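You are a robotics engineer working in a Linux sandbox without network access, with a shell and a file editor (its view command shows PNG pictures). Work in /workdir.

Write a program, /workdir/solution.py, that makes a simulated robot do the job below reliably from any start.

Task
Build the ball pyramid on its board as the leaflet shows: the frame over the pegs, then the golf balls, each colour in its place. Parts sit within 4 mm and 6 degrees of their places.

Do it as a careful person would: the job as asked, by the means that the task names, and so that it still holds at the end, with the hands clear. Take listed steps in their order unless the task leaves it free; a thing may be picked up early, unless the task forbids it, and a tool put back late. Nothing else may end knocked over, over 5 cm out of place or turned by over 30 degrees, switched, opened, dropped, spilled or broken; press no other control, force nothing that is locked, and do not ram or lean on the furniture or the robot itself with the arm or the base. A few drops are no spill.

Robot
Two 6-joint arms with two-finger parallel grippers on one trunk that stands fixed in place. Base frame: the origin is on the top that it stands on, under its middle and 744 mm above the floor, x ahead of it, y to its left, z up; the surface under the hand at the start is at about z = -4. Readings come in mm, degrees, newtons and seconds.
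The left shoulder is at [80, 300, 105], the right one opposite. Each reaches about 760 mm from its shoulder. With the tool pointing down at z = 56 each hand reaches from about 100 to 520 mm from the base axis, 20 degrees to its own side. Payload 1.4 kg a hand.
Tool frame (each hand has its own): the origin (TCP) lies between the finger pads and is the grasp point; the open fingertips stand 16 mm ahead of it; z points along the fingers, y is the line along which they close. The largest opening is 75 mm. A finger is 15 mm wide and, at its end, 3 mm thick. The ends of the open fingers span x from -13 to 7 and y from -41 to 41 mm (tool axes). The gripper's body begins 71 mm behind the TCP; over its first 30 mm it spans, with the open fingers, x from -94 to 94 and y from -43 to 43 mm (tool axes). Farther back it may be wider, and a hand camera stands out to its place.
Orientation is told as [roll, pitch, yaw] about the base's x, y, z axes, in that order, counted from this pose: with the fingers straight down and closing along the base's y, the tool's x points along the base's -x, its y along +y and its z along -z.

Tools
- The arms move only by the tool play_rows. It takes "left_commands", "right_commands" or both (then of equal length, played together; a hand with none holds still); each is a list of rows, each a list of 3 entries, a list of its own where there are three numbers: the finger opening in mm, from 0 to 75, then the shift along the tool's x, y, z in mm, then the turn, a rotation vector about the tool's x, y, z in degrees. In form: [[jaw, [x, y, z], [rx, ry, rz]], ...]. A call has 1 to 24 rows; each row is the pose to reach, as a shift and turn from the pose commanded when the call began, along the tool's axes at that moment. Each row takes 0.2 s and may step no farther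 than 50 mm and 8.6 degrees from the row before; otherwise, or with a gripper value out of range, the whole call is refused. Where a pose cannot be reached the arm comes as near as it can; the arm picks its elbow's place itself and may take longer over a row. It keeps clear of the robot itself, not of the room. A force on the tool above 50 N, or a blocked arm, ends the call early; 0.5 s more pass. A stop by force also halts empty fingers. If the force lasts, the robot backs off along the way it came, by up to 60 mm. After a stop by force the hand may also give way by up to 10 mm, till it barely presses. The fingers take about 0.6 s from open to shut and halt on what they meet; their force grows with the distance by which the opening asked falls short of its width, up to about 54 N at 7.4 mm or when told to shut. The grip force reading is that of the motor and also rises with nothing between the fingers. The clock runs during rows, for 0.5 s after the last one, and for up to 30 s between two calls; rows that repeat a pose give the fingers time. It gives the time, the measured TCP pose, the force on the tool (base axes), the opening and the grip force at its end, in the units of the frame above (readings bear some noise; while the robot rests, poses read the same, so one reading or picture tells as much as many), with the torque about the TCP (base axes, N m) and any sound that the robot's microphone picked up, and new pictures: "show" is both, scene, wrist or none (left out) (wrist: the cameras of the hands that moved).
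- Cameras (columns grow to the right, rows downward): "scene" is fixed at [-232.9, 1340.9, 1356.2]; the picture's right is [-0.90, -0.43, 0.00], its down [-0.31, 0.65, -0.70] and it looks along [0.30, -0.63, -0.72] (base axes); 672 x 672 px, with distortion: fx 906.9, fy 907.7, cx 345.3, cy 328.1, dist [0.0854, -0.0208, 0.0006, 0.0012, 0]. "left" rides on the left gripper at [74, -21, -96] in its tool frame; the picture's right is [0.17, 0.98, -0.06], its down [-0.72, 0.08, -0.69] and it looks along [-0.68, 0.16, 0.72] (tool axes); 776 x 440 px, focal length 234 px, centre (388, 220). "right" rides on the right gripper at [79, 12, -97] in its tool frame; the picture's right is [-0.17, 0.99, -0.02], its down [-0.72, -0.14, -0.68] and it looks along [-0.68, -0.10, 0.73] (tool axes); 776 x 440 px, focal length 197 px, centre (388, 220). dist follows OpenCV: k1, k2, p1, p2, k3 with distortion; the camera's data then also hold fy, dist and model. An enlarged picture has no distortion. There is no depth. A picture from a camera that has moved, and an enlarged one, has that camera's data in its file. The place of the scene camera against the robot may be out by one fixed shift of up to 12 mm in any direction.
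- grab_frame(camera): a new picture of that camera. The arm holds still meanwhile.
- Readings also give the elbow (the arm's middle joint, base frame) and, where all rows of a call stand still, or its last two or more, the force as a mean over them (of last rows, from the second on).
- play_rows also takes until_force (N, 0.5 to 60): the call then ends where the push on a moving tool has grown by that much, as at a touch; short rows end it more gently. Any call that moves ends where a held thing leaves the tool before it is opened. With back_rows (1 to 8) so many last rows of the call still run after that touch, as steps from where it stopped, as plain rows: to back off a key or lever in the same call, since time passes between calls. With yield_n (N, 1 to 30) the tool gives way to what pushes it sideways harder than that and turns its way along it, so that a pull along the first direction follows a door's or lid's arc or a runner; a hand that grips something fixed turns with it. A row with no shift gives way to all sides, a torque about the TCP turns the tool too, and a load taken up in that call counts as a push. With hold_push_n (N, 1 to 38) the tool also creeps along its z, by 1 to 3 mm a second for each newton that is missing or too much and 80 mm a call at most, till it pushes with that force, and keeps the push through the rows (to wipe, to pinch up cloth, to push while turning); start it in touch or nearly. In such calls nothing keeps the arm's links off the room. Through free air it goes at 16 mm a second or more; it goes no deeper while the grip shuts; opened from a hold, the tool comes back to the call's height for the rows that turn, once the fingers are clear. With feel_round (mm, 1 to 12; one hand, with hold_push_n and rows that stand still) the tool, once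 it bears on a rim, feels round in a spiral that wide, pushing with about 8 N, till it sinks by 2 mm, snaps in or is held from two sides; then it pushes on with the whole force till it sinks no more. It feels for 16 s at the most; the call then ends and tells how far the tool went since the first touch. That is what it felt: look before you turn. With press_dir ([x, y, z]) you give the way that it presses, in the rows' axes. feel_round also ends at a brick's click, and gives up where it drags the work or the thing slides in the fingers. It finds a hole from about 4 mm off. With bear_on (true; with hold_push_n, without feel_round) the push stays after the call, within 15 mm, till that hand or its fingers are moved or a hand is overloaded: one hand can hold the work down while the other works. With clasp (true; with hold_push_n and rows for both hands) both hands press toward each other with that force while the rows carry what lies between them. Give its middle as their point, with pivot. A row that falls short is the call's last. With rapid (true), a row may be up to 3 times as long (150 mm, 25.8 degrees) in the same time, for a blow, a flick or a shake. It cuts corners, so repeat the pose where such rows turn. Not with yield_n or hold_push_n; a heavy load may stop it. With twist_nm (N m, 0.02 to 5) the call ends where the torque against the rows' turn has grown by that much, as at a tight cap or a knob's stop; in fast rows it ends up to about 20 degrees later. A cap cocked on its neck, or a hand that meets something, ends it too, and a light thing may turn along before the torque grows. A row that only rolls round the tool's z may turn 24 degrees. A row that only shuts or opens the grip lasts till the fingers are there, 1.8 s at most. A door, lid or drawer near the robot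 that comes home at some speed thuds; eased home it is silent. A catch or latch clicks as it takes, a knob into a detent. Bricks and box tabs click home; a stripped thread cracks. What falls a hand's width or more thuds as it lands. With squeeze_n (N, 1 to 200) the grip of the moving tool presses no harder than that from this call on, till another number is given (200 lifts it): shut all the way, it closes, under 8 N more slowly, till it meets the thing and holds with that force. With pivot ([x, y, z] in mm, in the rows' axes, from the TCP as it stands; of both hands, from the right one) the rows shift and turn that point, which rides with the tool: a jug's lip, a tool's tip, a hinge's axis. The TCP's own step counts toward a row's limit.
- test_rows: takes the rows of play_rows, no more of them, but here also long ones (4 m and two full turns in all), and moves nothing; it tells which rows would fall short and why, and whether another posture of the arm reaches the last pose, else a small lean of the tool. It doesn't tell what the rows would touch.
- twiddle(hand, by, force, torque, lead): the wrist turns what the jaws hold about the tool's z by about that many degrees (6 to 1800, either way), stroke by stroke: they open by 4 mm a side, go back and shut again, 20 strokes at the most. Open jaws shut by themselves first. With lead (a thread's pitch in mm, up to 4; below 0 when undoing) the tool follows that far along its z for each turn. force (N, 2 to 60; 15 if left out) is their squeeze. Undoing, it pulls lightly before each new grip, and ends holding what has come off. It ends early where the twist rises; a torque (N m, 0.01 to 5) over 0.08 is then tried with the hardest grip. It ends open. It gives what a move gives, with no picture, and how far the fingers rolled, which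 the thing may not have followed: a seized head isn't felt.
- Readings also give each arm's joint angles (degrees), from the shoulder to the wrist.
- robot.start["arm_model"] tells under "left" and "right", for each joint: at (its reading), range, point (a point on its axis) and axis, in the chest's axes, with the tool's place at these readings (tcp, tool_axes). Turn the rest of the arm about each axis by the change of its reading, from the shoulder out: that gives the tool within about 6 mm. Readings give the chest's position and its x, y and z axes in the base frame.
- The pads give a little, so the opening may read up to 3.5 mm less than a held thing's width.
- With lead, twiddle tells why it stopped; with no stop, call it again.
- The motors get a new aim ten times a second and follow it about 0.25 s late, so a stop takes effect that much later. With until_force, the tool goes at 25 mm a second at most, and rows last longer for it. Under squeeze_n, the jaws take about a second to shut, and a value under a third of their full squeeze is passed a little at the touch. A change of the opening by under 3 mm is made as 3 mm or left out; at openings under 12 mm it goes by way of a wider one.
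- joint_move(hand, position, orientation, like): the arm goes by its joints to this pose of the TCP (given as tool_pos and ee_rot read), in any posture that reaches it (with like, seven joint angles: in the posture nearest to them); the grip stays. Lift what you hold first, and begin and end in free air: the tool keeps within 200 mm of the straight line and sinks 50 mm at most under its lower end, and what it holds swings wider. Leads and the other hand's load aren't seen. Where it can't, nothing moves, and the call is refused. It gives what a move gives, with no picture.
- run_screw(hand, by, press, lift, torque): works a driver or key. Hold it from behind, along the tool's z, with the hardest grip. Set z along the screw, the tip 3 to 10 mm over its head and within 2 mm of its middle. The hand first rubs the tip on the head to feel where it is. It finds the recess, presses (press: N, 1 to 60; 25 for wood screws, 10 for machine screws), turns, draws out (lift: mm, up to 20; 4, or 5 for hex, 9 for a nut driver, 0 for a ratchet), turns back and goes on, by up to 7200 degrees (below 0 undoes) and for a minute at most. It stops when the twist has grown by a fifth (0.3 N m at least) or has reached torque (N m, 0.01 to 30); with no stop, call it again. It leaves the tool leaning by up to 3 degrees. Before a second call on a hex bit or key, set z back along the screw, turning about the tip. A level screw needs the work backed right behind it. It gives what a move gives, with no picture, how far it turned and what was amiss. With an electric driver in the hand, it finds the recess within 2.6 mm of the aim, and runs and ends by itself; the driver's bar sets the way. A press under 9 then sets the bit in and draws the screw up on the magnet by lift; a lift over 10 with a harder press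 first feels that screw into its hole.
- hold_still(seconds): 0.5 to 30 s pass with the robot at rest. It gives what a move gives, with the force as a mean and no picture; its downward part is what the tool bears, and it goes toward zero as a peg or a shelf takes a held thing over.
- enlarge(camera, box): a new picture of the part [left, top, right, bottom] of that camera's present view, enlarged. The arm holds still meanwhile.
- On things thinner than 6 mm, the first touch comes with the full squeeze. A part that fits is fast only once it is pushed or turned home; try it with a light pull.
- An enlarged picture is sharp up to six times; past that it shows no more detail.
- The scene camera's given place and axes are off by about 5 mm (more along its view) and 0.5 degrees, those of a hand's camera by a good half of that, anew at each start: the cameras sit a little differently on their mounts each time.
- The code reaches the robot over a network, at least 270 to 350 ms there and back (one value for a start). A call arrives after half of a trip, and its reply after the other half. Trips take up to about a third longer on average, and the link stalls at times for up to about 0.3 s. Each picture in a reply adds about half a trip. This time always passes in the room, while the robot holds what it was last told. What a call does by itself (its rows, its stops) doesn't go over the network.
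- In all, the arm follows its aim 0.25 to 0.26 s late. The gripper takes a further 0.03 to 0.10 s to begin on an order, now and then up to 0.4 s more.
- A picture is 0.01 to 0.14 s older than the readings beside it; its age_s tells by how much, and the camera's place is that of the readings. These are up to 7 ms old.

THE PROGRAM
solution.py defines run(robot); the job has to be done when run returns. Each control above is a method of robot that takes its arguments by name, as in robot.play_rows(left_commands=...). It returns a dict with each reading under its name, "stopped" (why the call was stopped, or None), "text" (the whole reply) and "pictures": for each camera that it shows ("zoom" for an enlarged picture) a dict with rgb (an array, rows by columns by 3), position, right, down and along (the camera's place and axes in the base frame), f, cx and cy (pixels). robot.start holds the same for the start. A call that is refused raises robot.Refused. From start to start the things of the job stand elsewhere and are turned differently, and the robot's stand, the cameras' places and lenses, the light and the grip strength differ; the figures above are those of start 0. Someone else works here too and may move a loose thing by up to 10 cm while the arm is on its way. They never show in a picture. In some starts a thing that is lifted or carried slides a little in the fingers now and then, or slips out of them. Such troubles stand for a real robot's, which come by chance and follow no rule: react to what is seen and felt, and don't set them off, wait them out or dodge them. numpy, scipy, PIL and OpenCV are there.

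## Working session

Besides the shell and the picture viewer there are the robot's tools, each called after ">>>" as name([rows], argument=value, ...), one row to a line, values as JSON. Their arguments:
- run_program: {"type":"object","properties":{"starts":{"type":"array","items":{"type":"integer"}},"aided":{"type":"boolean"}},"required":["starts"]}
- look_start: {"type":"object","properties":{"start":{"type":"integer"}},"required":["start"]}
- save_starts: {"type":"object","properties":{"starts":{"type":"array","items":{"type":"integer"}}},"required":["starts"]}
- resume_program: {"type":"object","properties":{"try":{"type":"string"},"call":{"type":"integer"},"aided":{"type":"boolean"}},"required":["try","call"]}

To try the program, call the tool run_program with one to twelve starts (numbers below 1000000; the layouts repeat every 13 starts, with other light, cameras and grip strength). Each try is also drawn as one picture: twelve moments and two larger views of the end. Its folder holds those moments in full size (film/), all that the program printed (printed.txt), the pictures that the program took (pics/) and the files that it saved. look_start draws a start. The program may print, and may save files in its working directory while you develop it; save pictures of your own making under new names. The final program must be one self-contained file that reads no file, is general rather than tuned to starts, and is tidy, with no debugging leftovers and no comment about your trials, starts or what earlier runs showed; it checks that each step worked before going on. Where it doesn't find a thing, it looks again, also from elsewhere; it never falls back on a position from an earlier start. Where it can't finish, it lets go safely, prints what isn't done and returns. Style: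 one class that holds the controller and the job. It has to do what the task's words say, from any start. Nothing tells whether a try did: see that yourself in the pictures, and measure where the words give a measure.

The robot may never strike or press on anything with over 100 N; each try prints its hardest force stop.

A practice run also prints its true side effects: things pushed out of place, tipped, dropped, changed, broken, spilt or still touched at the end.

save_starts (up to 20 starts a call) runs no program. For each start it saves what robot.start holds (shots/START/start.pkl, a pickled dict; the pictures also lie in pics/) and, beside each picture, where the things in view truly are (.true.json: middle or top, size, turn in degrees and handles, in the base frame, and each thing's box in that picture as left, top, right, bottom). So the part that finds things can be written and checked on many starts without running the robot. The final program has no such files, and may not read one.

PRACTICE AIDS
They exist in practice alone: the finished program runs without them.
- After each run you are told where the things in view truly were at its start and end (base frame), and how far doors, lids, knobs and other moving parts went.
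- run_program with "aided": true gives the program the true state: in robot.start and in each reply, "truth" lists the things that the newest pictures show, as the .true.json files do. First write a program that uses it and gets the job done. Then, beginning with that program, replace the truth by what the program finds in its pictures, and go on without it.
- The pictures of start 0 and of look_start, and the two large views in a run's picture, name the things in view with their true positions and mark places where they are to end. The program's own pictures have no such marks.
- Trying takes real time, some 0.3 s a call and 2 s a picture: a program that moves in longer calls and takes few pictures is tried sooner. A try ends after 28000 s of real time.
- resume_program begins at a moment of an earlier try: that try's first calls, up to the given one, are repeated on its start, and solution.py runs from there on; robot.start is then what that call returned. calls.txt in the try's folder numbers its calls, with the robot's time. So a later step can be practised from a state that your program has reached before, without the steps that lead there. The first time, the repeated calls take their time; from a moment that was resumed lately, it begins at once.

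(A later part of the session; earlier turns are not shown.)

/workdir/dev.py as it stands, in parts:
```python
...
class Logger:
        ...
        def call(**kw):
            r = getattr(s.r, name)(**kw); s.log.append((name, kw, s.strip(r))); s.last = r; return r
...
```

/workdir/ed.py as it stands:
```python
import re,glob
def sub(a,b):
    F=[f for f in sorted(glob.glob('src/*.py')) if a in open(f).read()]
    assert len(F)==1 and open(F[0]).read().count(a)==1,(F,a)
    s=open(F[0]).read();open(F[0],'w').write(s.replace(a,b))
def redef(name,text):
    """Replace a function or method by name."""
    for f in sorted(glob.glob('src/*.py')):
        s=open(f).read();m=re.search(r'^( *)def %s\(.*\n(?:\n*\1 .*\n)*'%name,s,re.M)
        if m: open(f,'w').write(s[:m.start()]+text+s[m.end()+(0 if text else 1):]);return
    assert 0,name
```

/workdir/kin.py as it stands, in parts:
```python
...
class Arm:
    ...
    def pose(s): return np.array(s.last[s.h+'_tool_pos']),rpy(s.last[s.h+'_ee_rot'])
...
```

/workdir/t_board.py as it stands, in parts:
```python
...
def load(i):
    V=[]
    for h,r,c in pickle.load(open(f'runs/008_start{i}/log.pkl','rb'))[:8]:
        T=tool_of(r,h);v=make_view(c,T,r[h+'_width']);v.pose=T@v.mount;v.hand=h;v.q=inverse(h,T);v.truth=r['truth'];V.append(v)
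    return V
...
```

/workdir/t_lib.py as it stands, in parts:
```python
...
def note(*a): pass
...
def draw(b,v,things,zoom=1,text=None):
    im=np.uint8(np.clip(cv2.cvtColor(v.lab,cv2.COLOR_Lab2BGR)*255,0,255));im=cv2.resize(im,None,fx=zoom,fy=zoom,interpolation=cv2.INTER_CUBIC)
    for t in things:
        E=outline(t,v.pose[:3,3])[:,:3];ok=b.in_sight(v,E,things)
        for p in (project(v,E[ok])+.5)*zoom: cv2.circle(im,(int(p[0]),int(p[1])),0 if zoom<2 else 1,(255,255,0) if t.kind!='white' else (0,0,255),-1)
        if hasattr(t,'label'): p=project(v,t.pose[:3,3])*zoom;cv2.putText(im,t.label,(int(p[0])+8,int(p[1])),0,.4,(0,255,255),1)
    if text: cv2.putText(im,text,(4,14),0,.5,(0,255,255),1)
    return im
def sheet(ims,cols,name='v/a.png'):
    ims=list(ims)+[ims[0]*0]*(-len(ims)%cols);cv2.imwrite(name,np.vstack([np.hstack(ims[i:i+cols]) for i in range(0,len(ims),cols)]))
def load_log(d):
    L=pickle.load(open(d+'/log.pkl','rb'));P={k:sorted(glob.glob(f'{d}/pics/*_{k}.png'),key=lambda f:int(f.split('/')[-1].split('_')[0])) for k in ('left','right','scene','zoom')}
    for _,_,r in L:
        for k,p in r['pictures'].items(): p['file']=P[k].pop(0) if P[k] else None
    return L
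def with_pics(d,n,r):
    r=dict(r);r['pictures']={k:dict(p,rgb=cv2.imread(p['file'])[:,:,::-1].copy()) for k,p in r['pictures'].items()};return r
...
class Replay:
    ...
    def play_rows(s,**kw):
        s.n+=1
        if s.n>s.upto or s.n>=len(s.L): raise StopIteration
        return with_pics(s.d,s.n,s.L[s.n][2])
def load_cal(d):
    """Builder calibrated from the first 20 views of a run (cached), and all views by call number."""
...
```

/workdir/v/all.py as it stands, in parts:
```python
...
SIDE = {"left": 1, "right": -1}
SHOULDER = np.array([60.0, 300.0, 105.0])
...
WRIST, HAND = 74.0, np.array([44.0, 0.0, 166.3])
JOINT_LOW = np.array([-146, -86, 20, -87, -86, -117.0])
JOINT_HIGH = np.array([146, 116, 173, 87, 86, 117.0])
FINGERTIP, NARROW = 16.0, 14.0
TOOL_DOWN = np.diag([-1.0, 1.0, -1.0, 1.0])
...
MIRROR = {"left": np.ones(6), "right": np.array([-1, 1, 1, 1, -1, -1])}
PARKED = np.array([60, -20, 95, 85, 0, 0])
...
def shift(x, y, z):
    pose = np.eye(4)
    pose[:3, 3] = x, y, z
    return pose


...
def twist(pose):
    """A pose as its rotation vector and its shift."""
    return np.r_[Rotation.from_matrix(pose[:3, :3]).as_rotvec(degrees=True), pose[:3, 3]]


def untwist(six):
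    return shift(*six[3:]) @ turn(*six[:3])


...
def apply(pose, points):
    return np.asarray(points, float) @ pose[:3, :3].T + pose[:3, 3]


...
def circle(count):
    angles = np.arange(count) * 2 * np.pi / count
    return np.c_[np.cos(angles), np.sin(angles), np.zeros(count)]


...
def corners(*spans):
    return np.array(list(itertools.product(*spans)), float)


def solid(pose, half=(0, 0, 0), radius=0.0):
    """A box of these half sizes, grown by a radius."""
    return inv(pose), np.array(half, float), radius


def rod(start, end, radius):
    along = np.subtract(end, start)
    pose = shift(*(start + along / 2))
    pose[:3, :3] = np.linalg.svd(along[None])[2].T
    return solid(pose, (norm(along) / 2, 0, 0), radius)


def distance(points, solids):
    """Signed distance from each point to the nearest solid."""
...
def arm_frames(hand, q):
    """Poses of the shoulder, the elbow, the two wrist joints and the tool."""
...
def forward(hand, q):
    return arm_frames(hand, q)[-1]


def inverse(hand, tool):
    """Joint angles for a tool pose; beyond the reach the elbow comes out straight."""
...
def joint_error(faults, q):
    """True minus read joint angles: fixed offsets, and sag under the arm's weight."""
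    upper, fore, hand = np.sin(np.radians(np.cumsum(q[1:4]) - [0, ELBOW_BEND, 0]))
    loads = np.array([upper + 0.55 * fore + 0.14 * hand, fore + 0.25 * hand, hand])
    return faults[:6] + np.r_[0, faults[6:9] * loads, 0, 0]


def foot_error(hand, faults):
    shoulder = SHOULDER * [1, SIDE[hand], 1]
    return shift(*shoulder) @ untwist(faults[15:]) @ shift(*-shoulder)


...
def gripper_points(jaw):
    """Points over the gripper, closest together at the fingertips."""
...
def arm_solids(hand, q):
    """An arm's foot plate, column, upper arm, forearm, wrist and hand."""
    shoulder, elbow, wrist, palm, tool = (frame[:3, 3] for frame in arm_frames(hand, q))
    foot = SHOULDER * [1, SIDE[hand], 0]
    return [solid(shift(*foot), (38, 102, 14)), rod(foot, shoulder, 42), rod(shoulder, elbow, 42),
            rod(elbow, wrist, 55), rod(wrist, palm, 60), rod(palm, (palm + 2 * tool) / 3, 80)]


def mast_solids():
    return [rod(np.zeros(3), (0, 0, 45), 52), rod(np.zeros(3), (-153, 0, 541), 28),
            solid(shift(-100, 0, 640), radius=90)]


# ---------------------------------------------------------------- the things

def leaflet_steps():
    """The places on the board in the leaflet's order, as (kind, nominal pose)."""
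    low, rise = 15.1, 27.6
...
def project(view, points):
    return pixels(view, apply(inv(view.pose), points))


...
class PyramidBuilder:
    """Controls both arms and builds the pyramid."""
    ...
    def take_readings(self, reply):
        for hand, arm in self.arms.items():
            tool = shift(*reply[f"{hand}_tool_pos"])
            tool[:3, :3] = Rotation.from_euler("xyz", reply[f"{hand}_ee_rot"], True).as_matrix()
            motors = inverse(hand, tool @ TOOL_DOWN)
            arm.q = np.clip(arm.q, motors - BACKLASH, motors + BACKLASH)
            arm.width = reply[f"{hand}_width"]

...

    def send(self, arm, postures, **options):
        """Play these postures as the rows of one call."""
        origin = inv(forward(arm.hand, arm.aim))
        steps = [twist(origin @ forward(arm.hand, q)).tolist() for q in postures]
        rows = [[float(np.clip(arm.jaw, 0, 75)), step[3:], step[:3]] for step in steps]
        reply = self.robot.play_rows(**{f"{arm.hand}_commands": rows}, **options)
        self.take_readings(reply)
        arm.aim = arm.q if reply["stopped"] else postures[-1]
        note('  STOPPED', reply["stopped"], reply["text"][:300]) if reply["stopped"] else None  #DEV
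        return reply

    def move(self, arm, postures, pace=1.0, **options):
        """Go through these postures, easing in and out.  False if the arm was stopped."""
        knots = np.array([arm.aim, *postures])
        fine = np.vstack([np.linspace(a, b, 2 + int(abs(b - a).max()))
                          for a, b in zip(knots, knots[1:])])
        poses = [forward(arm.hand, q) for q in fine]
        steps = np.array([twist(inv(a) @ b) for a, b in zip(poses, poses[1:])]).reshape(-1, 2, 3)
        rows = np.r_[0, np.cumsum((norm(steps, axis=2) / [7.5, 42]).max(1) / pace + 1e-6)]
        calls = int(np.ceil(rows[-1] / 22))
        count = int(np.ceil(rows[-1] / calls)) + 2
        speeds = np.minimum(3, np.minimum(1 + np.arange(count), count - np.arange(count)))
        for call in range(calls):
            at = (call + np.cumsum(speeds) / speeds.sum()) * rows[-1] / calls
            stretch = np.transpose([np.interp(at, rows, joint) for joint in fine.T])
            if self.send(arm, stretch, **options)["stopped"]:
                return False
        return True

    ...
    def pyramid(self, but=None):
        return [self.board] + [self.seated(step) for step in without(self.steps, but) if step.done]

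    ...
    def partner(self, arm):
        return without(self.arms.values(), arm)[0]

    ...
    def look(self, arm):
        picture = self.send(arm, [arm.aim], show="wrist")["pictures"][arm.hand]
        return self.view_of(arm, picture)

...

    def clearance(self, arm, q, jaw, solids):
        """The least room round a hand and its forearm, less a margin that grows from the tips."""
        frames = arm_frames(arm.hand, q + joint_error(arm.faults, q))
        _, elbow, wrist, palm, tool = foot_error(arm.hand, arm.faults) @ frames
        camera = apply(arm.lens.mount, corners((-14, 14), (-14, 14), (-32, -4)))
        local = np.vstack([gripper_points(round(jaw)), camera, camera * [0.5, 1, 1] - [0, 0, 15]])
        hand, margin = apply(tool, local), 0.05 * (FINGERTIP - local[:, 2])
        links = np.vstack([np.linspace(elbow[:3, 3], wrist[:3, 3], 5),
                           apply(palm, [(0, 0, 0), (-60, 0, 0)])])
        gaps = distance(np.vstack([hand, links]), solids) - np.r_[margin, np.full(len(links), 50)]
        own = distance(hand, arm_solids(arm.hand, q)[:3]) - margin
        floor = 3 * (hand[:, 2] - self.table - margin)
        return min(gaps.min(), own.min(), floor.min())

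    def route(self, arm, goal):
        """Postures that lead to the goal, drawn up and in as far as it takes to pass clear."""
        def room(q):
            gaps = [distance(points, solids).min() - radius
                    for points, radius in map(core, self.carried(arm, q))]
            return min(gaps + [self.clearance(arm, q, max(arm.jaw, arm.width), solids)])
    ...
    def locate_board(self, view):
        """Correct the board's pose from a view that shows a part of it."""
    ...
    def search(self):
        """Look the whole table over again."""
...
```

```bash
cd /workdir && cat > t_x.py <<'E'
exec(open('t_lib.py').read())
import re,collections
D=sum([pickle.load(open(f'runs/012_start{i}/probe.pkl','rb')) for i in (1,2,3)],[])
C=collections.Counter()
for h,q,c,t in D:
    m=re.search(r'short: row ([\d, ]+) \(row (\d+): ([^;(]*)',t)
    C[m.groups() if m else t[:30]]+=1
for k,v in C.most_common(40): print(v,k)
for h,q,c,t in [d for d in D if 'at its end' in d[3]][:12]: print(h,q,round(float(c)),t[28:150])
E
python3 t_x.py
```

```text
1511 every row is in reach
250 ('3', '3', 'joint 4 at its end ')
147 ('7', '7', "the arm would meet the robot's body")
60 ('3, 7', '3', 'joint 4 at its end ')
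21 ('4, 5, 6, 7', '4', "the arm would meet the robot's body")
21 ('3, 5, 6, 7', '3', 'joint 4 at its end ')
20 ('5, 6, 7', '5', "the arm would meet the robot's body")
11 ('3, 4, 5, 6, 7', '3', 'joint 4 at its end ')
9 ('6, 7', '6', "the arm would meet the robot's body")
7 ('1, 2, 3', '1', 'joint 4 at its end ')
6 ('3, 6, 7', '3', 'joint 4 at its end ')
5 ('4', '4', 'joint 4 at its end ')
5 ('7', '7', 'the arm would meet the other arm')
4 ('2', '2', 'joint 4 at its end ')
3 ('5', '5', 'joint 4 at its end ')
3 ('3, 6', '3', 'joint 4 at its end ')
2 ('3, 4', '3', 'joint 4 at its end ')
2 ('3, 5', '3', 'joint 4 at its end ')
2 ('5, 6, 7', '5', 'joint 4 at its end ')
2 ('7', '7', 'joint 6 at its end ')
1 ('7', '7', 'joint 4 at its end ')
1 ('6', '6', "the arm would meet the robot's body")
1 ('6', '6', 'joint 4 at its end ')
1 ('2, 3', '2', 'joint 4 at its end ')
1 ('4, 7', '4', 'joint 4 at its end ')
1 ('1, 4, 5, 6, 7', '1', 'joint 4 at its end ')
1 ('1, 3', '1', 'joint 4 at its end ')
1 ('1, 2, 3, 4, 5, 6, 7', '1', 'joint 4 at its end ')
1 ('5, 6, 7', '5', 'joint 4, 6 at its end ')
left [-86.97  16.73  90.25  62.78 -10.42 -71.61] 29 row 3 (row 3: joint 4 at its end (1 is at the shoulder); short by 146.0 mm and 241.0 degrees; another posture of the arm r
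left [-74.87  42.61  86.5    0.46 -27.97 -47.46] 23 row 4 (row 4: joint 4 at its end (1 is at the shoulder); short by 105.0 mm and 289.0 degrees; another posture of the arm r
right [135.94 -13.58 136.4   58.56 -10.61  77.44] 42  row 3 (row 3: joint 4 at its end (1 is at the shoulder); short by 197.0 mm and 229.0 degrees; another posture of the arm 
left [-72.19  29.46 107.     0.11 -22.75 -83.95] 58 row 3 (row 3: joint 4 at its end (1 is at the shoulder); short by 135.0 mm and 236.0 degrees; another posture of the arm r
right [76.67 40.71 77.97 16.55 24.95 47.77] 7  row 3 (row 3: joint 4 at its end (1 is at the shoulder); short by 130.0 mm and 257.0 degrees; another posture of the arm 
right [126.2  -61.01 163.73  45.84   0.6  -49.84] -4  row 3, 7 (row 3: joint 4 at its end (1 is at the shoulder); short by 157.0 mm and 34.0 degrees; no clear posture reaches 
left [-118.15  -39.27  154.25   54.52  -22.31  -64.81] 0 row 3 (row 3: joint 4 at its end (1 is at the shoulder); short by 174.0 mm and 239.0 degrees; another posture of the arm r
right [100.61  38.01  66.73  84.4  -22.05  88.36] 10  row 3, 6, 7 (row 3: joint 4 at its end (1 is at the shoulder); short by 167.0 mm and 229.0 degrees; another posture of th
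left [-119.32  -49.75  156.48   46.27   27.3    98.29] 33 row 1, 2, 3 (row 1: joint 4 at its end (1 is at the shoulder); short by 151.0 mm and 22.0 degrees; another posture of the 
left [-81.82  12.92 102.73  29.08 -14.   -66.23] 52 row 3 (row 3: joint 4 at its end (1 is at the shoulder); short by 139.0 mm and 245.0 degrees; another posture of the arm r
right [112.4   -9.42 145.67  66.14  -4.63  66.28] -3  row 3, 7 (row 3: joint 4 at its end (1 is at the shoulder); short by 170.0 mm and 240.0 degrees; no clear posture reaches
right [ 80.92 -41.23 141.09  63.57 -18.47  47.55] 25  row 3 (row 3: joint 4 at its end (1 is at the shoulder); short by 134.0 mm and 256.0 degrees; another posture of the arm 
```

```bash
cd /workdir && cat > t_x.py <<'E'
exec(open('t_lib.py').read())
import re,collections
import matplotlib; matplotlib.use('Agg'); import matplotlib.pyplot as plt
D=sum([pickle.load(open(f'runs/012_start{i}/probe.pkl','rb')) for i in (1,2,3)],[])
S=[]
for h,q,c,t in D:
    m=re.search(r'short: row ([\d, ]+) \(row (\d+): ([^;(]*)',t)
    if not m or '7' not in m.group(1): S.append((h,q,c,0))
    elif 'body' in m.group(3) and m.group(2)=='7': S.append((h,q,c,1))
    elif 'other' in m.group(3): S.append((h,q,c,2))
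    elif 'body' in m.group(3): S.append((h,q,c,3))
pickle.dump(S,open('v/probe.pkl','wb'))
fig,A=plt.subplots(2,2,figsize=(14,9))
for r,h in enumerate(SIDE):
  for k,fr in enumerate((4,3)):
    for lab,col in ((0,'0.7'),(1,'r'),(2,'b'),(3,'g')):
        P=np.array([arm_frames(h,q)[fr][:3,3] for hh,q,c,l in S if hh==h and l==lab]).reshape(-1,3)
        A[r,k].scatter(P[:,1],P[:,0],c=col,s=8); A[r,k].set_title(h+(' tcp',' palm')[k]);A[r,k].set_aspect(1)
plt.tight_layout();plt.savefig('v/a.png',dpi=80)
for lo in range(-5,75,10): 
    L=[l for h,q,c,l in S if lo<=c<lo+10];print(lo,len(L),np.bincount(L,minlength=4))
E
python3 t_x.py
```

```text
Traceback (most recent call last):
  File "/workdir/t_x.py", line 3, in <module>
    import matplotlib; matplotlib.use('Agg'); import matplotlib.pyplot as plt
    ^^^^^^^^^^^^^^^^^
ModuleNotFoundError: No module named 'matplotlib'
```

```bash
cd /workdir && python3 - <<'E'
s=open('t_x.py').read()
s=s.replace("import matplotlib; matplotlib.use('Agg'); import matplotlib.pyplot as plt\n","")
a=s.index('fig,A');b=s.index('for lo in')
s=s[:a]+'''ims=[]
for h in SIDE:
  for fr in (4,3):
    im=np.full((330,720,3),255,np.uint8)
    T=lambda p:(int(360-p[1]*.58),int(230-p[0]*.58))
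    for p in ((0,0),(60,300),(60,-300)): cv2.circle(im,T(p),int(50*.58),(0,0,0),1)
    for lab,col in ((0,(190,190,190)),(1,(0,0,255)),(2,(255,0,0)),(3,(0,160,0))):
        for hh,q,c,l in S:
            if hh==h and l==lab: cv2.circle(im,T(arm_frames(h,q)[fr][:3,3]),2,col,-1)
    cv2.putText(im,h+(' palm',' tcp')[fr-3],(4,14),0,.5,(0,0,0),1);ims.append(im)
sheet(ims,2)
'''+s[b:]
open('t_x.py','w').write(s)
E
python3 t_x.py
```

```text
-5 294 [169  96   3  26]
5 289 [240  32   2  15]
15 295 [272  17   0   6]
25 257 [254   2   0   1]
35 255 [255   0   0   0]
45 223 [222   0   0   1]
55 190 [189   0   0   1]
65 190 [190   0   0   0]
```

View /workdir/v/a.png

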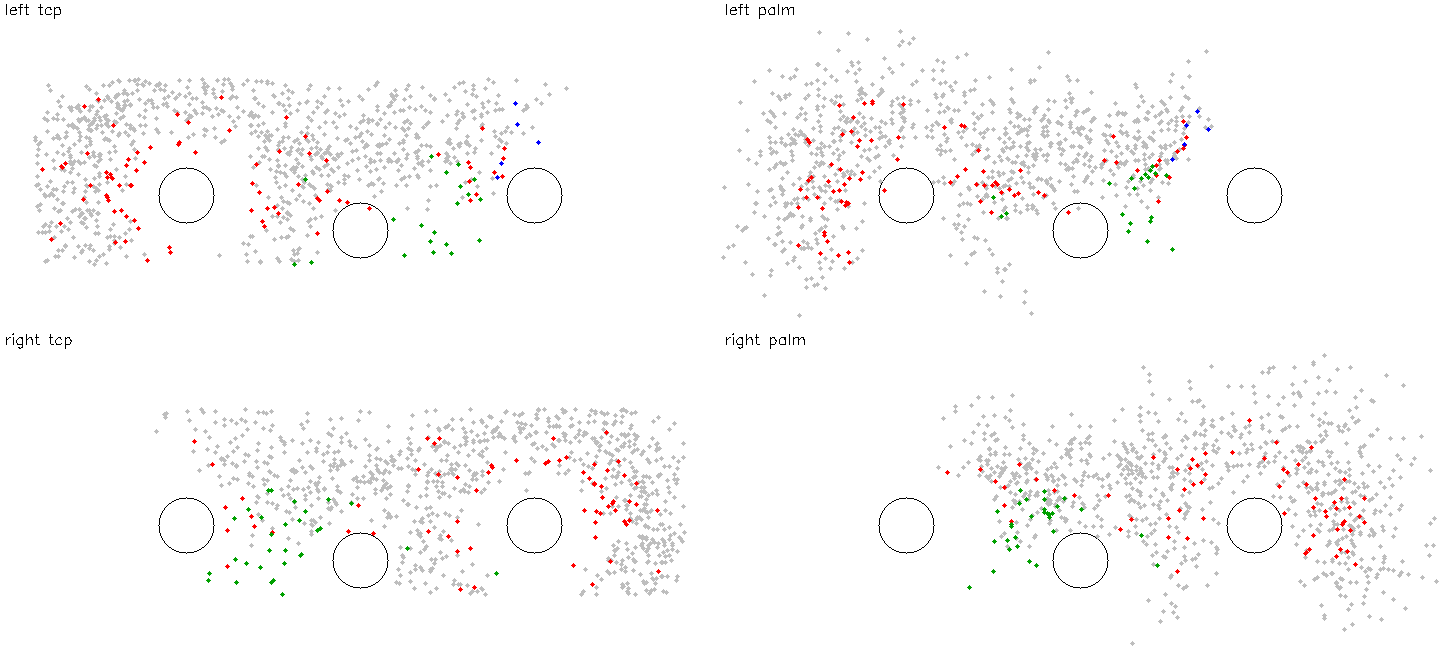

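```bash
cd /workdir && cat > t_x.py <<'E'
exec(open('t_lib.py').read())
S=pickle.load(open('v/probe.pkl','rb'))
b=PyramidBuilder(Record(start=pickle.load(open('shots/1/start.pkl','rb'))))
F=[];Y=[]
for h,q,c,l in S:
    arm=b.arms[h];o=b.partner(arm).hand
    _, elbow, wrist, palm, tool = arm_frames(h,q)
    camera = apply(arm.lens.mount, corners((-14, 14), (-14, 14), (-32, -4)))
    G=gripper_points(58)
    parts={'fing':apply(tool,G[G[:,2]>-60]),'body':apply(tool,G[G[:,2]<=-60]),'cam':apply(tool,np.vstack([camera, camera * [0.5, 1, 1] - [0, 0, 15]])),
     'fore':np.linspace(elbow[:3, 3], wrist[:3, 3], 9),'palm':apply(palm, [(0, 0, 0), (-60, 0, 0)])}
    A=arm_solids(h,q);M=mast_solids();O=arm_solids(o,MIRROR[o]*PARKED)
    sol={'foot':A[:1],'col':A[1:2],'upper':A[2:3],'mbase':M[:1],'mrod':M[1:],'ofoot':O[:1],'ocol':O[1:2],'oarm':O[2:]}
    F.append({(p,s):float(distance(P,Z).min()) for p,P in parts.items() for s,Z in sol.items() if not(p=='fore' and s in('upper',))});Y.append(l)
K=list(F[0]);X=np.array([[f[k] for k in K] for f in F]);Y=np.array(Y);pickle.dump((K,X,Y),open('v/probe2.pkl','wb'))
bad=(Y>0)
left=np.ones(len(Y),bool)
for it in range(16):
    best=None
    for j,k in enumerate(K):
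        for t in np.unique(X[left&bad,j]):
            m=left&(X[:,j]<=t);sc=(m&bad).sum()-.4*(m&~bad).sum()
            if best is None or sc>best[0]: best=(sc,j,t,(m&bad).sum(),(m&~bad).sum())
    if best is None: break
    print(K[best[1]],round(best[2],1),best[3:]);left&=X[:,best[1]]>best[2]
print((left&bad).sum())
E
python3 t_x.py
```

```text
('fing', 'foot') 25.2 (np.int64(63), np.int64(56))
('fing', 'ofoot') 25.0 (np.int64(33), np.int64(14))
('cam', 'foot') 23.4 (np.int64(21), np.int64(22))
('fing', 'col') 6.7 (np.int64(11), np.int64(3))
('fore', 'mrod') 62.4 (np.int64(8), np.int64(1))
('fing', 'mrod') 14.7 (np.int64(9), np.int64(6))
('cam', 'mrod') 8.7 (np.int64(7), np.int64(2))
('cam', 'col') 2.6 (np.int64(6), np.int64(2))
('palm', 'oarm') 54.0 (np.int64(6), np.int64(5))
('fing', 'ocol') 7.7 (np.int64(3), np.int64(0))
('cam', 'ofoot') 11.9 (np.int64(2), np.int64(0))
('body', 'ofoot') 33.2 (np.int64(1), np.int64(1))
('fore', 'mbase') 92.8 (np.int64(1), np.int64(2))
('cam', 'foot') 27.4 (np.int64(1), np.int64(3))
('fore', 'mbase') 118.2 (np.int64(1), np.int64(3))
('fore', 'mrod') 74.3 (np.int64(1), np.int64(3))
28
```

```bash
cd /workdir && cat > t_x.py <<'E'
exec(open('t_lib.py').read())
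S=pickle.load(open('v/probe.pkl','rb'))
b=PyramidBuilder(Record(start=pickle.load(open('shots/1/start.pkl','rb'))))
H=[];L=[];Y=[];OA=[];UP=[]
for h,q,c,l in S:
    if c>50: continue
    arm=b.arms[h];o=b.partner(arm).hand
    _, elbow, wrist, palm, tool = arm_frames(h,q)
    camera = apply(arm.lens.mount, corners((-14, 14), (-14, 14), (-32, -4)))
    local = np.vstack([gripper_points(58), camera, camera * [0.5, 1, 1] - [0, 0, 15]])
    links = np.vstack([np.linspace(elbow[:3, 3], wrist[:3, 3], 5),apply(palm, [(0, 0, 0), (-60, 0, 0)])])
    P=np.vstack([apply(tool,local),links]);M=np.r_[0.05*(16-local[:,2]),np.full(7,50)]
    H.append(P*[1,SIDE[h],1]);Y.append(l);OA.append((distance(P,arm_solids(o,MIRROR[o]*PARKED)[2:])-M).min());UP.append((distance(P,arm_solids(h,q)[2:3])-M)[:-7].min())
H=np.float32(H);Y=np.array(Y);OA=np.array(OA);UP=np.array(UP);bad=(Y==1)|(Y==2);ok=Y==0
def gaps(p):
    fx,fy,fz,fo,fr,cr,br,bh,mr,mx,oa,up=p
    foot=lambda s:[solid(shift(60+fo,300*s,0),(fx,fy,fz),fr),rod(np.array([60,300*s,0.]),(60,300*s,105),cr)]
    g=np.minimum((distance(H,foot(-1)+[rod(np.zeros(3),(0,0,bh),br),rod(np.array([mx,0,0.]),(-153,0,541),mr)])-M).min(1),(distance(H,foot(1))-M)[:,:-7].min(1))
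    return np.minimum(g,np.minimum(OA-oa,UP-up))
def cost(p):
    g=gaps(p);s=1/(1+np.exp(np.clip(g/1.5,-30,30)));return 6*(1-s[bad]).sum()+s[ok].sum()
p=np.array([38,102,14,0,15,50,56,45,42,0,6,0.]);c=cost(p)
for st in (8,4,4,2):
    for j in range(len(p)):
        for d in (st,-st):
            while 1:
                n=p.copy();n[j]+=d;k=cost(n)
                if k<c-.05:p,c=n,k
                else:break
    g=gaps(p);print(p,round(c,1),(g[bad]>0).sum(),bad.sum(),(g[ok]<=0).sum(),ok.sum(),(g[Y==3]>0).sum(),flush=True)
print(np.sort(g[bad])[-14:])
E
time python3 t_x.py
```

```text
[ 38. 118.  30.  -8.  15.  50.  40.  45.  34.   8.  -2.   0.] 293.7 9 152 223 1302 12
[ 30. 106.  34.  -4.  15.  50.  40.  45.  34.   8.   2.   0.] 244.8 9 152 164 1302 13
[ 30. 102.  38.  -4.  15.  50.  40.  45.  34.   8.   2.   0.] 239.1 9 152 160 1302 13
[28. 98. 38.  0. 15. 50. 40. 45. 34.  8.  0.  2.] 229.1 8 152 156 1302 17
[-1.49 -1.41 -1.05 -0.73 -0.59 -0.24  0.27  0.92  1.53  7.42  7.99 10.62 15.81 16.42]
real	0m5.290s
user	0m8.455s
sys	0m1.069s
```

```bash
cd /workdir && cat > t_x.py <<'E'
exec(open('t_lib.py').read())
for d in sorted(glob.glob('runs/011_start*')):
    L=load_log(d);b=PyramidBuilder(Record(start=with_pics(d,0,L[0][2])));A={h:forward(h,a.q) for h,a in b.arms.items()};E=[]
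    for n,(name,kw,r) in enumerate(L[1:]):
        h='left' if 'left_commands' in kw else 'right';row=kw[h+'_commands'][-1]
        if r['stopped'] or 'out of reach' in r['text']: break
        A[h]=A[h]@untwist(np.r_[row[2],row[1]]);b.take_readings(r)
        if norm(row[1])>60: E.append(inverse(h,A[h])-b.arms[h].q)
    E=np.array(E);print(d,len(E),'mean',E.mean(0),'p95',np.percentile(abs(E),95,axis=0),'max',abs(E).max(0))
E
python3 t_x.py
```

```text
runs/011_start26 47 mean [ 0.09 -0.04 -0.04 -0.   -0.03 -0.05] p95 [0.91 0.68 0.75 0.57 0.56 0.56] max [0.99 0.77 1.24 0.78 0.67 0.66]
runs/011_start27 155 mean [-0.06  0.02 -0.21  0.04 -0.02 -0.01] p95 [0.81 0.71 0.94 0.67 0.51 0.56] max [1.04 1.24 1.88 0.89 0.72 0.81]
runs/011_start28 110 mean [-0.   -0.02 -0.08 -0.02  0.04  0.01] p95 [0.75 0.49 0.5  0.47 0.46 0.55] max [0.96 0.63 0.87 0.71 0.68 0.92]
runs/011_start29 95 mean [ 0.06 -0.02 -0.21  0.15  0.03 -0.02] p95 [0.73 0.7  1.1  0.82 0.46 0.59] max [1.24 1.37 2.26 1.66 0.65 0.9 ]
runs/011_start35 96 mean [-0.08 -0.04 -0.13  0.03 -0.07 -0.02] p95 [0.7  0.69 0.9  0.68 0.52 0.47] max [0.85 1.36 1.95 1.05 0.7  0.63]
runs/011_start36 67 mean [-0.03  0.25 -0.76  1.04  0.02  0.02] p95 [0.79 1.62 4.68 6.1  0.52 0.5 ] max [1.03 4.56 9.93 6.28 0.6  0.75]
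```

```bash
cd /workdir && cat > v/e1.py <<'E'
exec(open('ed.py').read())
sub("JOINT_LOW = np.array([-146, -86, 20,","JOINT_LOW = np.array([-146, -86, 38,")
sub('''rod(foot, shoulder, 42), rod(shoulder, elbow, 42),''','''rod(foot, shoulder, 51), rod(shoulder, elbow, 44),''')
redef('mast_solids','''def mast_solids():
    return [rod(np.zeros(3), (0, 0, 45), 52), rod(np.array([8, 0, 0]), (-153, 0, 541), 37),
            solid(shift(-100, 0, 640), radius=90)]


def guard_solids():
    """The room round its feet into which the robot won't take a hand."""
    return [solid(shift(*SHOULDER * [1, side, 0]), (29, 100, 39), 15) for side in SIDE.values()]
''')
redef('send','''    def send(self, arm, postures, **options):
        """Play these postures as the rows of one call."""
        origin = inv(forward(arm.hand, arm.aim))
        steps = [twist(origin @ forward(arm.hand, q)).tolist() for q in postures]
        rows = [[float(np.clip(arm.jaw, 0, 75)), step[3:], step[:3]] for step in steps]
        reply = self.robot.play_rows(**{f"{arm.hand}_commands": rows}, **options)
        self.take_readings(reply)
        arrived = not reply["stopped"] and "out of reach" not in reply["text"]
        arm.aim = postures[-1] if arrived else arm.q
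        note('  STOPPED', reply["stopped"], reply["text"][:300]) if not arrived else None  #DEV
        return Record(arrived=arrived, pictures=reply["pictures"])
''')
sub('''    def move(self, arm, postures, pace=1.0, **options):
        """Go through these postures, easing in and out.  False if the arm was stopped."""
        knots = np.array([arm.aim, *postures])''','''    def move(self, arm, postures, pace=1.0):
        """Go through these postures, easing in and out.  False if the arm fell short."""
        knots = np.vstack([arm.aim, np.clip(postures, JOINT_LOW - 1, JOINT_HIGH + 1)])''')
sub('''if self.send(arm, stretch, **options)["stopped"]:''','''if not self.send(arm, stretch).arrived:''')
sub('''show="wrist")["pictures"][arm.hand]''','''show="wrist").pictures[arm.hand]''')
redef('clearance','''    def clearance(self, arm, q, jaw, solids):
        """The least room round a hand and its forearm, less a margin that grows from the tips.

        An arm that is nearly stretched out has no room either.
        """
        frames = arm_frames(arm.hand, q + joint_error(arm.faults, q))
        shoulder, elbow, wrist, palm, tool = foot_error(arm.hand, arm.faults) @ frames
        camera = apply(arm.lens.mount, corners((-14, 14), (-14, 14), (-32, -4)))
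        local = np.vstack([gripper_points(round(jaw)), camera, camera * [0.5, 1, 1] - [0, 0, 15]])
        hand, margin = apply(tool, local), 0.05 * (FINGERTIP - local[:, 2])
        links = np.vstack([np.linspace(elbow[:3, 3], wrist[:3, 3], 5),
                           apply(palm, [(0, 0, 0), (-60, 0, 0)])])
        gaps = distance(np.vstack([hand, links]), solids) - np.r_[margin, np.full(len(links), 50)]
        own = distance(apply(forward(arm.hand, q), local),
                       guard_solids() + arm_solids(arm.hand, q)[1:3]) - margin
        floor = 3 * (hand[:, 2] - self.table - margin)
        bend = 5 * (FULL_STRETCH - norm((wrist - shoulder)[:3, 3]))
        return min(gaps.min(), own.min(), floor.min(), bend)
''')
sub("FINGERTIP, NARROW = 16.0, 14.0","FULL_STRETCH = 502.0\nFINGERTIP, NARROW = 16.0, 14.0")
E
python3 v/e1.py && cat t_det.py t_hue.py && grep -n "SEARCH\|found\|JUDGED\|FAILED\|LOST\|STEP None" runs/011_start2[789]/notes.txt runs/011_start35/notes.txt | cut -c10-110 | head -70
```

```text
from t_lib import *
for i in map(int,sys.argv[1:]):
    b,V=load8c(i);t0=time.time()
    b.find_leaflet(V);t1=time.time();f=b.leaflet
    for v in V: b.observe(v)
    t2=time.time()
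    print(i,'leaf %.2f %d %.3f'%(f.support,f.shown,f.scale),f.pose[:3,3],''.join(sorted(t.kind[0] for t in b.loose)),'%.1f %.1f'%(t1-t0,t2-t1))
    L=b.loose;b.loose=[]
    for a in b.arms.values():
        t0=time.time();a.jaw=14;Q=b.viewpoints(a,6);t1=time.time();a.aim=a.q;o=[]
        for q in Q:
            r=b.route(a,q);o.append(None if r is None else round(norm(r[0]-a.aim)+norm(r[1]-q)));a.aim=q
        print('   ',a.hand,len(Q),o,'%.1f %.1f'%(t1-t0,time.time()-t1))
        if len(sys.argv)<3:
            for q in Q: print(q,b.tool(a,q)[:3,3])
from t_lib import *
import collections
for d in sys.argv[1:]:
    b,V=load_cal(d);L=load_log(d);S=collections.defaultdict(list);R=[];i=int(d.split('start')[1])
    for n,v in V.items():
        G=[b.thing(x['name'].split()[0],shift(*x['centre'])) for x in L[n][2].get('truth') or (truth(i) if n<50 else []) if 'golf' in x['name']]
        for t in G:
            r=norm(t.pose[:3,3]-v.pose[:3,3])
            if r>480: continue
            f=b.fit(v,[t],without(G,t),(.05,.05,3,8,8,8),6,3)
            if f.support<.9 or f.shown<30: continue
            P=face(f,v.pose[:3,3]);P=P[b.in_sight(v,P,without(G,t))]
            S[t.kind].append(np.median(sample(v.hsv,project(v,P)),axis=0))
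            if 150<r<220 and f.shown==48: R.append(norm(f.pose[:3,3]-v.pose[:3,3])-r)
    print(d[5:],'range bias %.1f'%(np.median(R) if R else 0),' | '.join('%s h%d..%d s%.2f..%.2f v%.1f'%(k[0],a[:,0].min(),a[:,0].max(),a[:,1].min(),a[:,1].max(),a[:,2].min()) for k in BALL_COLOURS for a in [np.array(S[k])] if len(a)));del V
start27/notes.txt:22:[68 223s]  PICK FAILED
start27/notes.txt:55:[95 282s] STEP None
start27/notes.txt:56:[95 282s] SEARCH
start27/notes.txt:73:[120 353s]  found lloooopwwwwwyyyy
start27/notes.txt:76:[123 369s]  PICK FAILED
start27/notes.txt:96:[141 409s] STEP None
start27/notes.txt:97:[141 409s] SEARCH
start27/notes.txt:114:[165 480s]  found loooopwwwwwyyyy
start27/notes.txt:117:[167 492s]  PICK FAILED
start27/notes.txt:118:[167 492s] STEP None
start27/notes.txt:119:[167 492s] SEARCH
start27/notes.txt:136:[191 557s]  found oooopwwwwwyyyy
start27/notes.txt:137:[191 557s] STEP None
start27/notes.txt:138:[191 557s] SEARCH
start27/notes.txt:154:[215 630s]  found loooopwwwwwyyyy
start27/notes.txt:375:[418 1111s]  PICK FAILED
start27/notes.txt:379:[422 1123s]  PICK FAILED
start27/notes.txt:383:[426 1136s]  PICK FAILED
start27/notes.txt:387:[430 1148s]  PICK FAILED
start27/notes.txt:391:[434 1160s]  PICK FAILED
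start27/notes.txt:395:[438 1173s]  PICK FAILED
start27/notes.txt:399:[442 1185s]  PICK FAILED
start27/notes.txt:403:[446 1198s]  PICK FAILED
start27/notes.txt:407:[450 1210s]  PICK FAILED
start27/notes.txt:411:[454 1222s]  PICK FAILED
start27/notes.txt:415:[458 1233s]  PICK FAILED
start27/notes.txt:419:[462 1243s]  PICK FAILED
start28/notes.txt:43:[86 261s]   JUDGED dark False
start28/notes.txt:49:[88 269s] STEP None
start28/notes.txt:50:[88 269s] SEARCH
start28/notes.txt:62:[110 331s]  found llloooopwwwwwyyyy
start28/notes.txt:63:[110 331s] STEP None
start28/notes.txt:64:[110 331s] SEARCH
start28/notes.txt:76:[132 403s]  found llloooopwwwwwyyyy
start28/notes.txt:77:[132 403s] STEP None
start28/notes.txt:78:[132 403s] SEARCH
start28/notes.txt:90:[154 470s]  found lloooopwwwwwyyyy
start28/notes.txt:91:[154 470s] STEP None
start28/notes.txt:92:[154 470s] SEARCH
start28/notes.txt:103:[176 541s]   JUDGED dark True
start28/notes.txt:106:[176 541s]  found lloooopwwwwwyyyy
start28/notes.txt:209:[271 780s]  PICK FAILED
start28/notes.txt:212:[273 787s]  PICK FAILED
start28/notes.txt:216:[277 800s]  PICK FAILED
start28/notes.txt:219:[279 806s]  PICK FAILED
start28/notes.txt:226:[286 823s]  PICK FAILED
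start28/notes.txt:230:[290 836s]  PICK FAILED
start28/notes.txt:233:[292 842s]  PICK FAILED
start28/notes.txt:237:[296 857s]  PICK FAILED
start28/notes.txt:241:[300 869s]  PICK FAILED
start28/notes.txt:245:[304 881s]  PICK FAILED
start28/notes.txt:249:[308 893s]  PICK FAILED
start28/notes.txt:253:[312 905s]  PICK FAILED
start29/notes.txt:90:[125 353s]   JUDGED dark False
start29/notes.txt:92:[125 353s] STEP None
start29/notes.txt:93:[125 353s] SEARCH
start29/notes.txt:105:[147 414s]   JUDGED dark True
start29/notes.txt:111:[149 419s]  found oooopwwwwwyyyy
start29/notes.txt:255:[289 754s]  PICK FAILED
start29/notes.txt:259:[293 766s]  PICK FAILED
start29/notes.txt:263:[297 779s]  PICK FAILED
start29/notes.txt:267:[301 792s]  PICK FAILED
start29/notes.txt:271:[305 804s]  PICK FAILED
start29/notes.txt:275:[309 817s]  PICK FAILED
start29/notes.txt:279:[313 830s]  PICK FAILED
start29/notes.txt:283:[317 843s]  PICK FAILED
start29/notes.txt:287:[321 855s]  PICK FAILED
start29/notes.txt:291:[325 868s]  PICK FAILED
start29/notes.txt:295:[329 881s]  PICK FAILED
start29/notes.txt:299:[333 894s]  PICK FAILED
```

```bash
cd /workdir && grep -c "guard_solids" src/*.py; sed -n '19,22p;74,76p;115,117p' runs/011_start27/notes.txt | cut -c1-200; echo; sed -n '36,48p;101,103p' runs/011_start28/notes.txt | cut -c1-170; echo; sed -n '86,91p;103,105p' runs/011_start29/notes.txt | cut -c1-170; grep -B2 JUDGED runs/011_start35/notes.txt | cut -c1-170
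```

```text
src/10_head.py:1
src/20_pictures.py:0
src/30_moving.py:0
src/40_seeing.py:0
src/50_planning.py:1
src/60_job.py:0
[65 212s]   placed True truth [ 0.9 -0.3 -1.5]
[65 212s] STEP ('yellow', 'right', array([ 287.07, -242.94,   37.06]), array([170.  , -20.  ,  17.77]), 0.4)
[68 223s]   hover yellow seen False [ 287.07 -242.94   37.06] moved [0. 0. 0.] sup 0.77 24 truth [ 34.9 -37.1 -20.1]
[68 223s]  PICK FAILED
[120 353s] STEP ('light', 'left', array([326.73, 153.98,   4.93]), array([ 275.41, -131.2 ,   25.95]), 6.8)
[123 369s]   hover light seen False [326.73 153.98   4.93] moved [0. 0. 0.] sup 0.65 196 truth [ -41.7 -117.    -0.9]
[123 369s]  PICK FAILED
[165 480s] STEP ('light', 'right', array([327.41, 155.51,   4.93]), array([ 435.64, -117.39,   26.21]), 8.9)
[167 492s]   hover light seen False [327.41 155.51   4.93] moved [0. 0. 0.] sup 0.64 196 truth [ -53.4 -287.5   21.1]
[167 492s]  PICK FAILED

[80 247s]    glide [-0.72 -0.37 -0.98] -0.16 F [-3.2, 2.1, -0.1]
[80 247s]   engaged 6.2
[81 248s]   seat 0 1.0 [ 0.35  0.21 -0.25 -0.72 -1.85  1.  ] F [-1.0, 2.0, -0.2]
[84 253s]   board [-0.01  0.03  0.03 -0.13 -0.51  0.24] sup 0.86 670
[84 253s]   placed True truth [ 0.   0.4 -0.9]
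[86 261s]   board [ 0.02 -0.09  0.19 -0.63  1.53  0.6 ] sup 0.88 546
[86 261s]   rail dark par 1.07 [0.53 0.54 0.55 0.11 0.12 0.11 0.02 0.03 0.03] [ 0.22 14.64] [-1.8 -0.2 -1.6]
[86 261s]   JUDGED dark False
[86 261s]   rail dark par 0.64 [0.75 0.45 0.34 0.35 0.13 0.26 0.33 0.25 0.1 ] [-0.33 -0.07] [-0.7  0.8 -1.4]
[86 261s]   rail light par 0.67 [0.09 0.08 0.1  0.03 0.05 0.06 0.08 0.06 0.06] [ 0.4  14.62] [ -87.1 -192.7  -22.5]
[88 269s]   board [-0.02  0.08 -0.07  0.11 -0.82 -0.53] sup 0.96 449
[88 269s]   rail dark par 1.06 [0.76 0.56 0.38 0.12 0.1  0.15 0.08 0.07 0.08] [ 0.16 -0.06] [ 0.   0.9 -1. ]
[88 269s]   rail light par 0.85 [0.26 0.21 0.19 0.19 0.29 0.16 0.28 0.23 0.17] [8.22 7.8 ] [ -37.6 -140.7  -22. ]
[176 541s]   board [-0.01 -0.01  0.06 -0.2  -1.33 -0.5 ] sup 0.93 505
[176 541s]   rail dark par 0.90 [0.6  0.39 0.25 0.3  0.22 0.15 0.21 0.18 0.27] [-0.34 -0.39] [-0.2  0.  -0.3]
[176 541s]   JUDGED dark True

[123 347s]   rail light par 1.01 [0.88 0.28 0.21 0.69 0.14 0.09 0.44 0.14 0.1 ] [-0.02  0.17] [ 0.   0.2 -2. ]
[125 353s]   board [-0.15 -0.02 -0.11  0.79  0.35  0.14] sup 0.95 675
[125 353s]   rail dark par 0.68 [0.98 0.62 0.22 0.54 0.22 0.17 0.22 0.19 0.3 ] [0.1  0.11] [ 0.2  1.2 -2. ]
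[125 353s]   rail dark par 0.52 [0. 0. 0. 0. 0. 0. 0. 0. 0.] [0. 0.] [ 0.3  0.8 -1.9]
[125 353s]   JUDGED dark False
[125 353s]   rail light par 1.01 [0.91 0.11 0.09 0.59 0.24 0.1  0.52 0.24 0.1 ] [ 0.16 -0.02] [-0.3  0.8 -2. ]
[147 414s]   rail dark par 0.67 [0.95 0.6  0.16 0.62 0.14 0.13 0.3  0.15 0.28] [-0.02  0.22] [ 0.7  2.3 -1.9]
[147 414s]   rail dark par 0.69 [0.96 0.86 0.81 0.55 0.29 0.33 0.16 0.23 0.37] [0.28 0.04] [ 1.2  1.8 -1.9]
[147 414s]   JUDGED dark True
[88 280s]   board [ 0.02 -0.12  0.04 -0.18  1.19 -0.78] sup 0.89 613
[88 280s]   rail dark par 1.07 [0.58 0.63 0.45 0.11 0.02 0.02 0.08 0.05 0.07] [-0.23  7.56] [-1.  -2.9  0.4]
[88 280s]   JUDGED dark False
--
[112 350s]   board [-0.    0.02  0.41 -1.44 -0.48  0.1 ] sup 0.95 405
[112 350s]   rail dark par 0.91 [0.83 0.3  0.26 0.34 0.12 0.21 0.21 0.14 0.3 ] [-0.72 -0.46] [-1.6 -4.3  0.7]
[112 350s]   JUDGED dark True
```

```bash
cd /workdir && cat > t_x.py <<'E'
exec(open('t_lib.py').read())
ims=[]
for d,n in (('runs/011_start28',86),('runs/011_start35',88)):
    b,V=load_cal(d);v=V[n];del V
    for s in b.steps[:2]: s.done=True
    b.locate_board(v);b.locate_board(v)
    im=draw(b,v,b.pyramid()[1:],3);p=np.int32(project(v,b.board.pose[:3,3])*3);raw=draw(b,v,[],3)
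    for x in (im,raw):
        x=np.pad(x,((400,400),(400,400),(0,0)));ims.append(x[p[1]+400-260:p[1]+400+260,p[0]+400-360:p[0]+400+360])
sheet(ims,2)
E
time python3 t_x.py
```

```text
real	0m8.681s
user	0m7.919s
sys	0m1.897s
```

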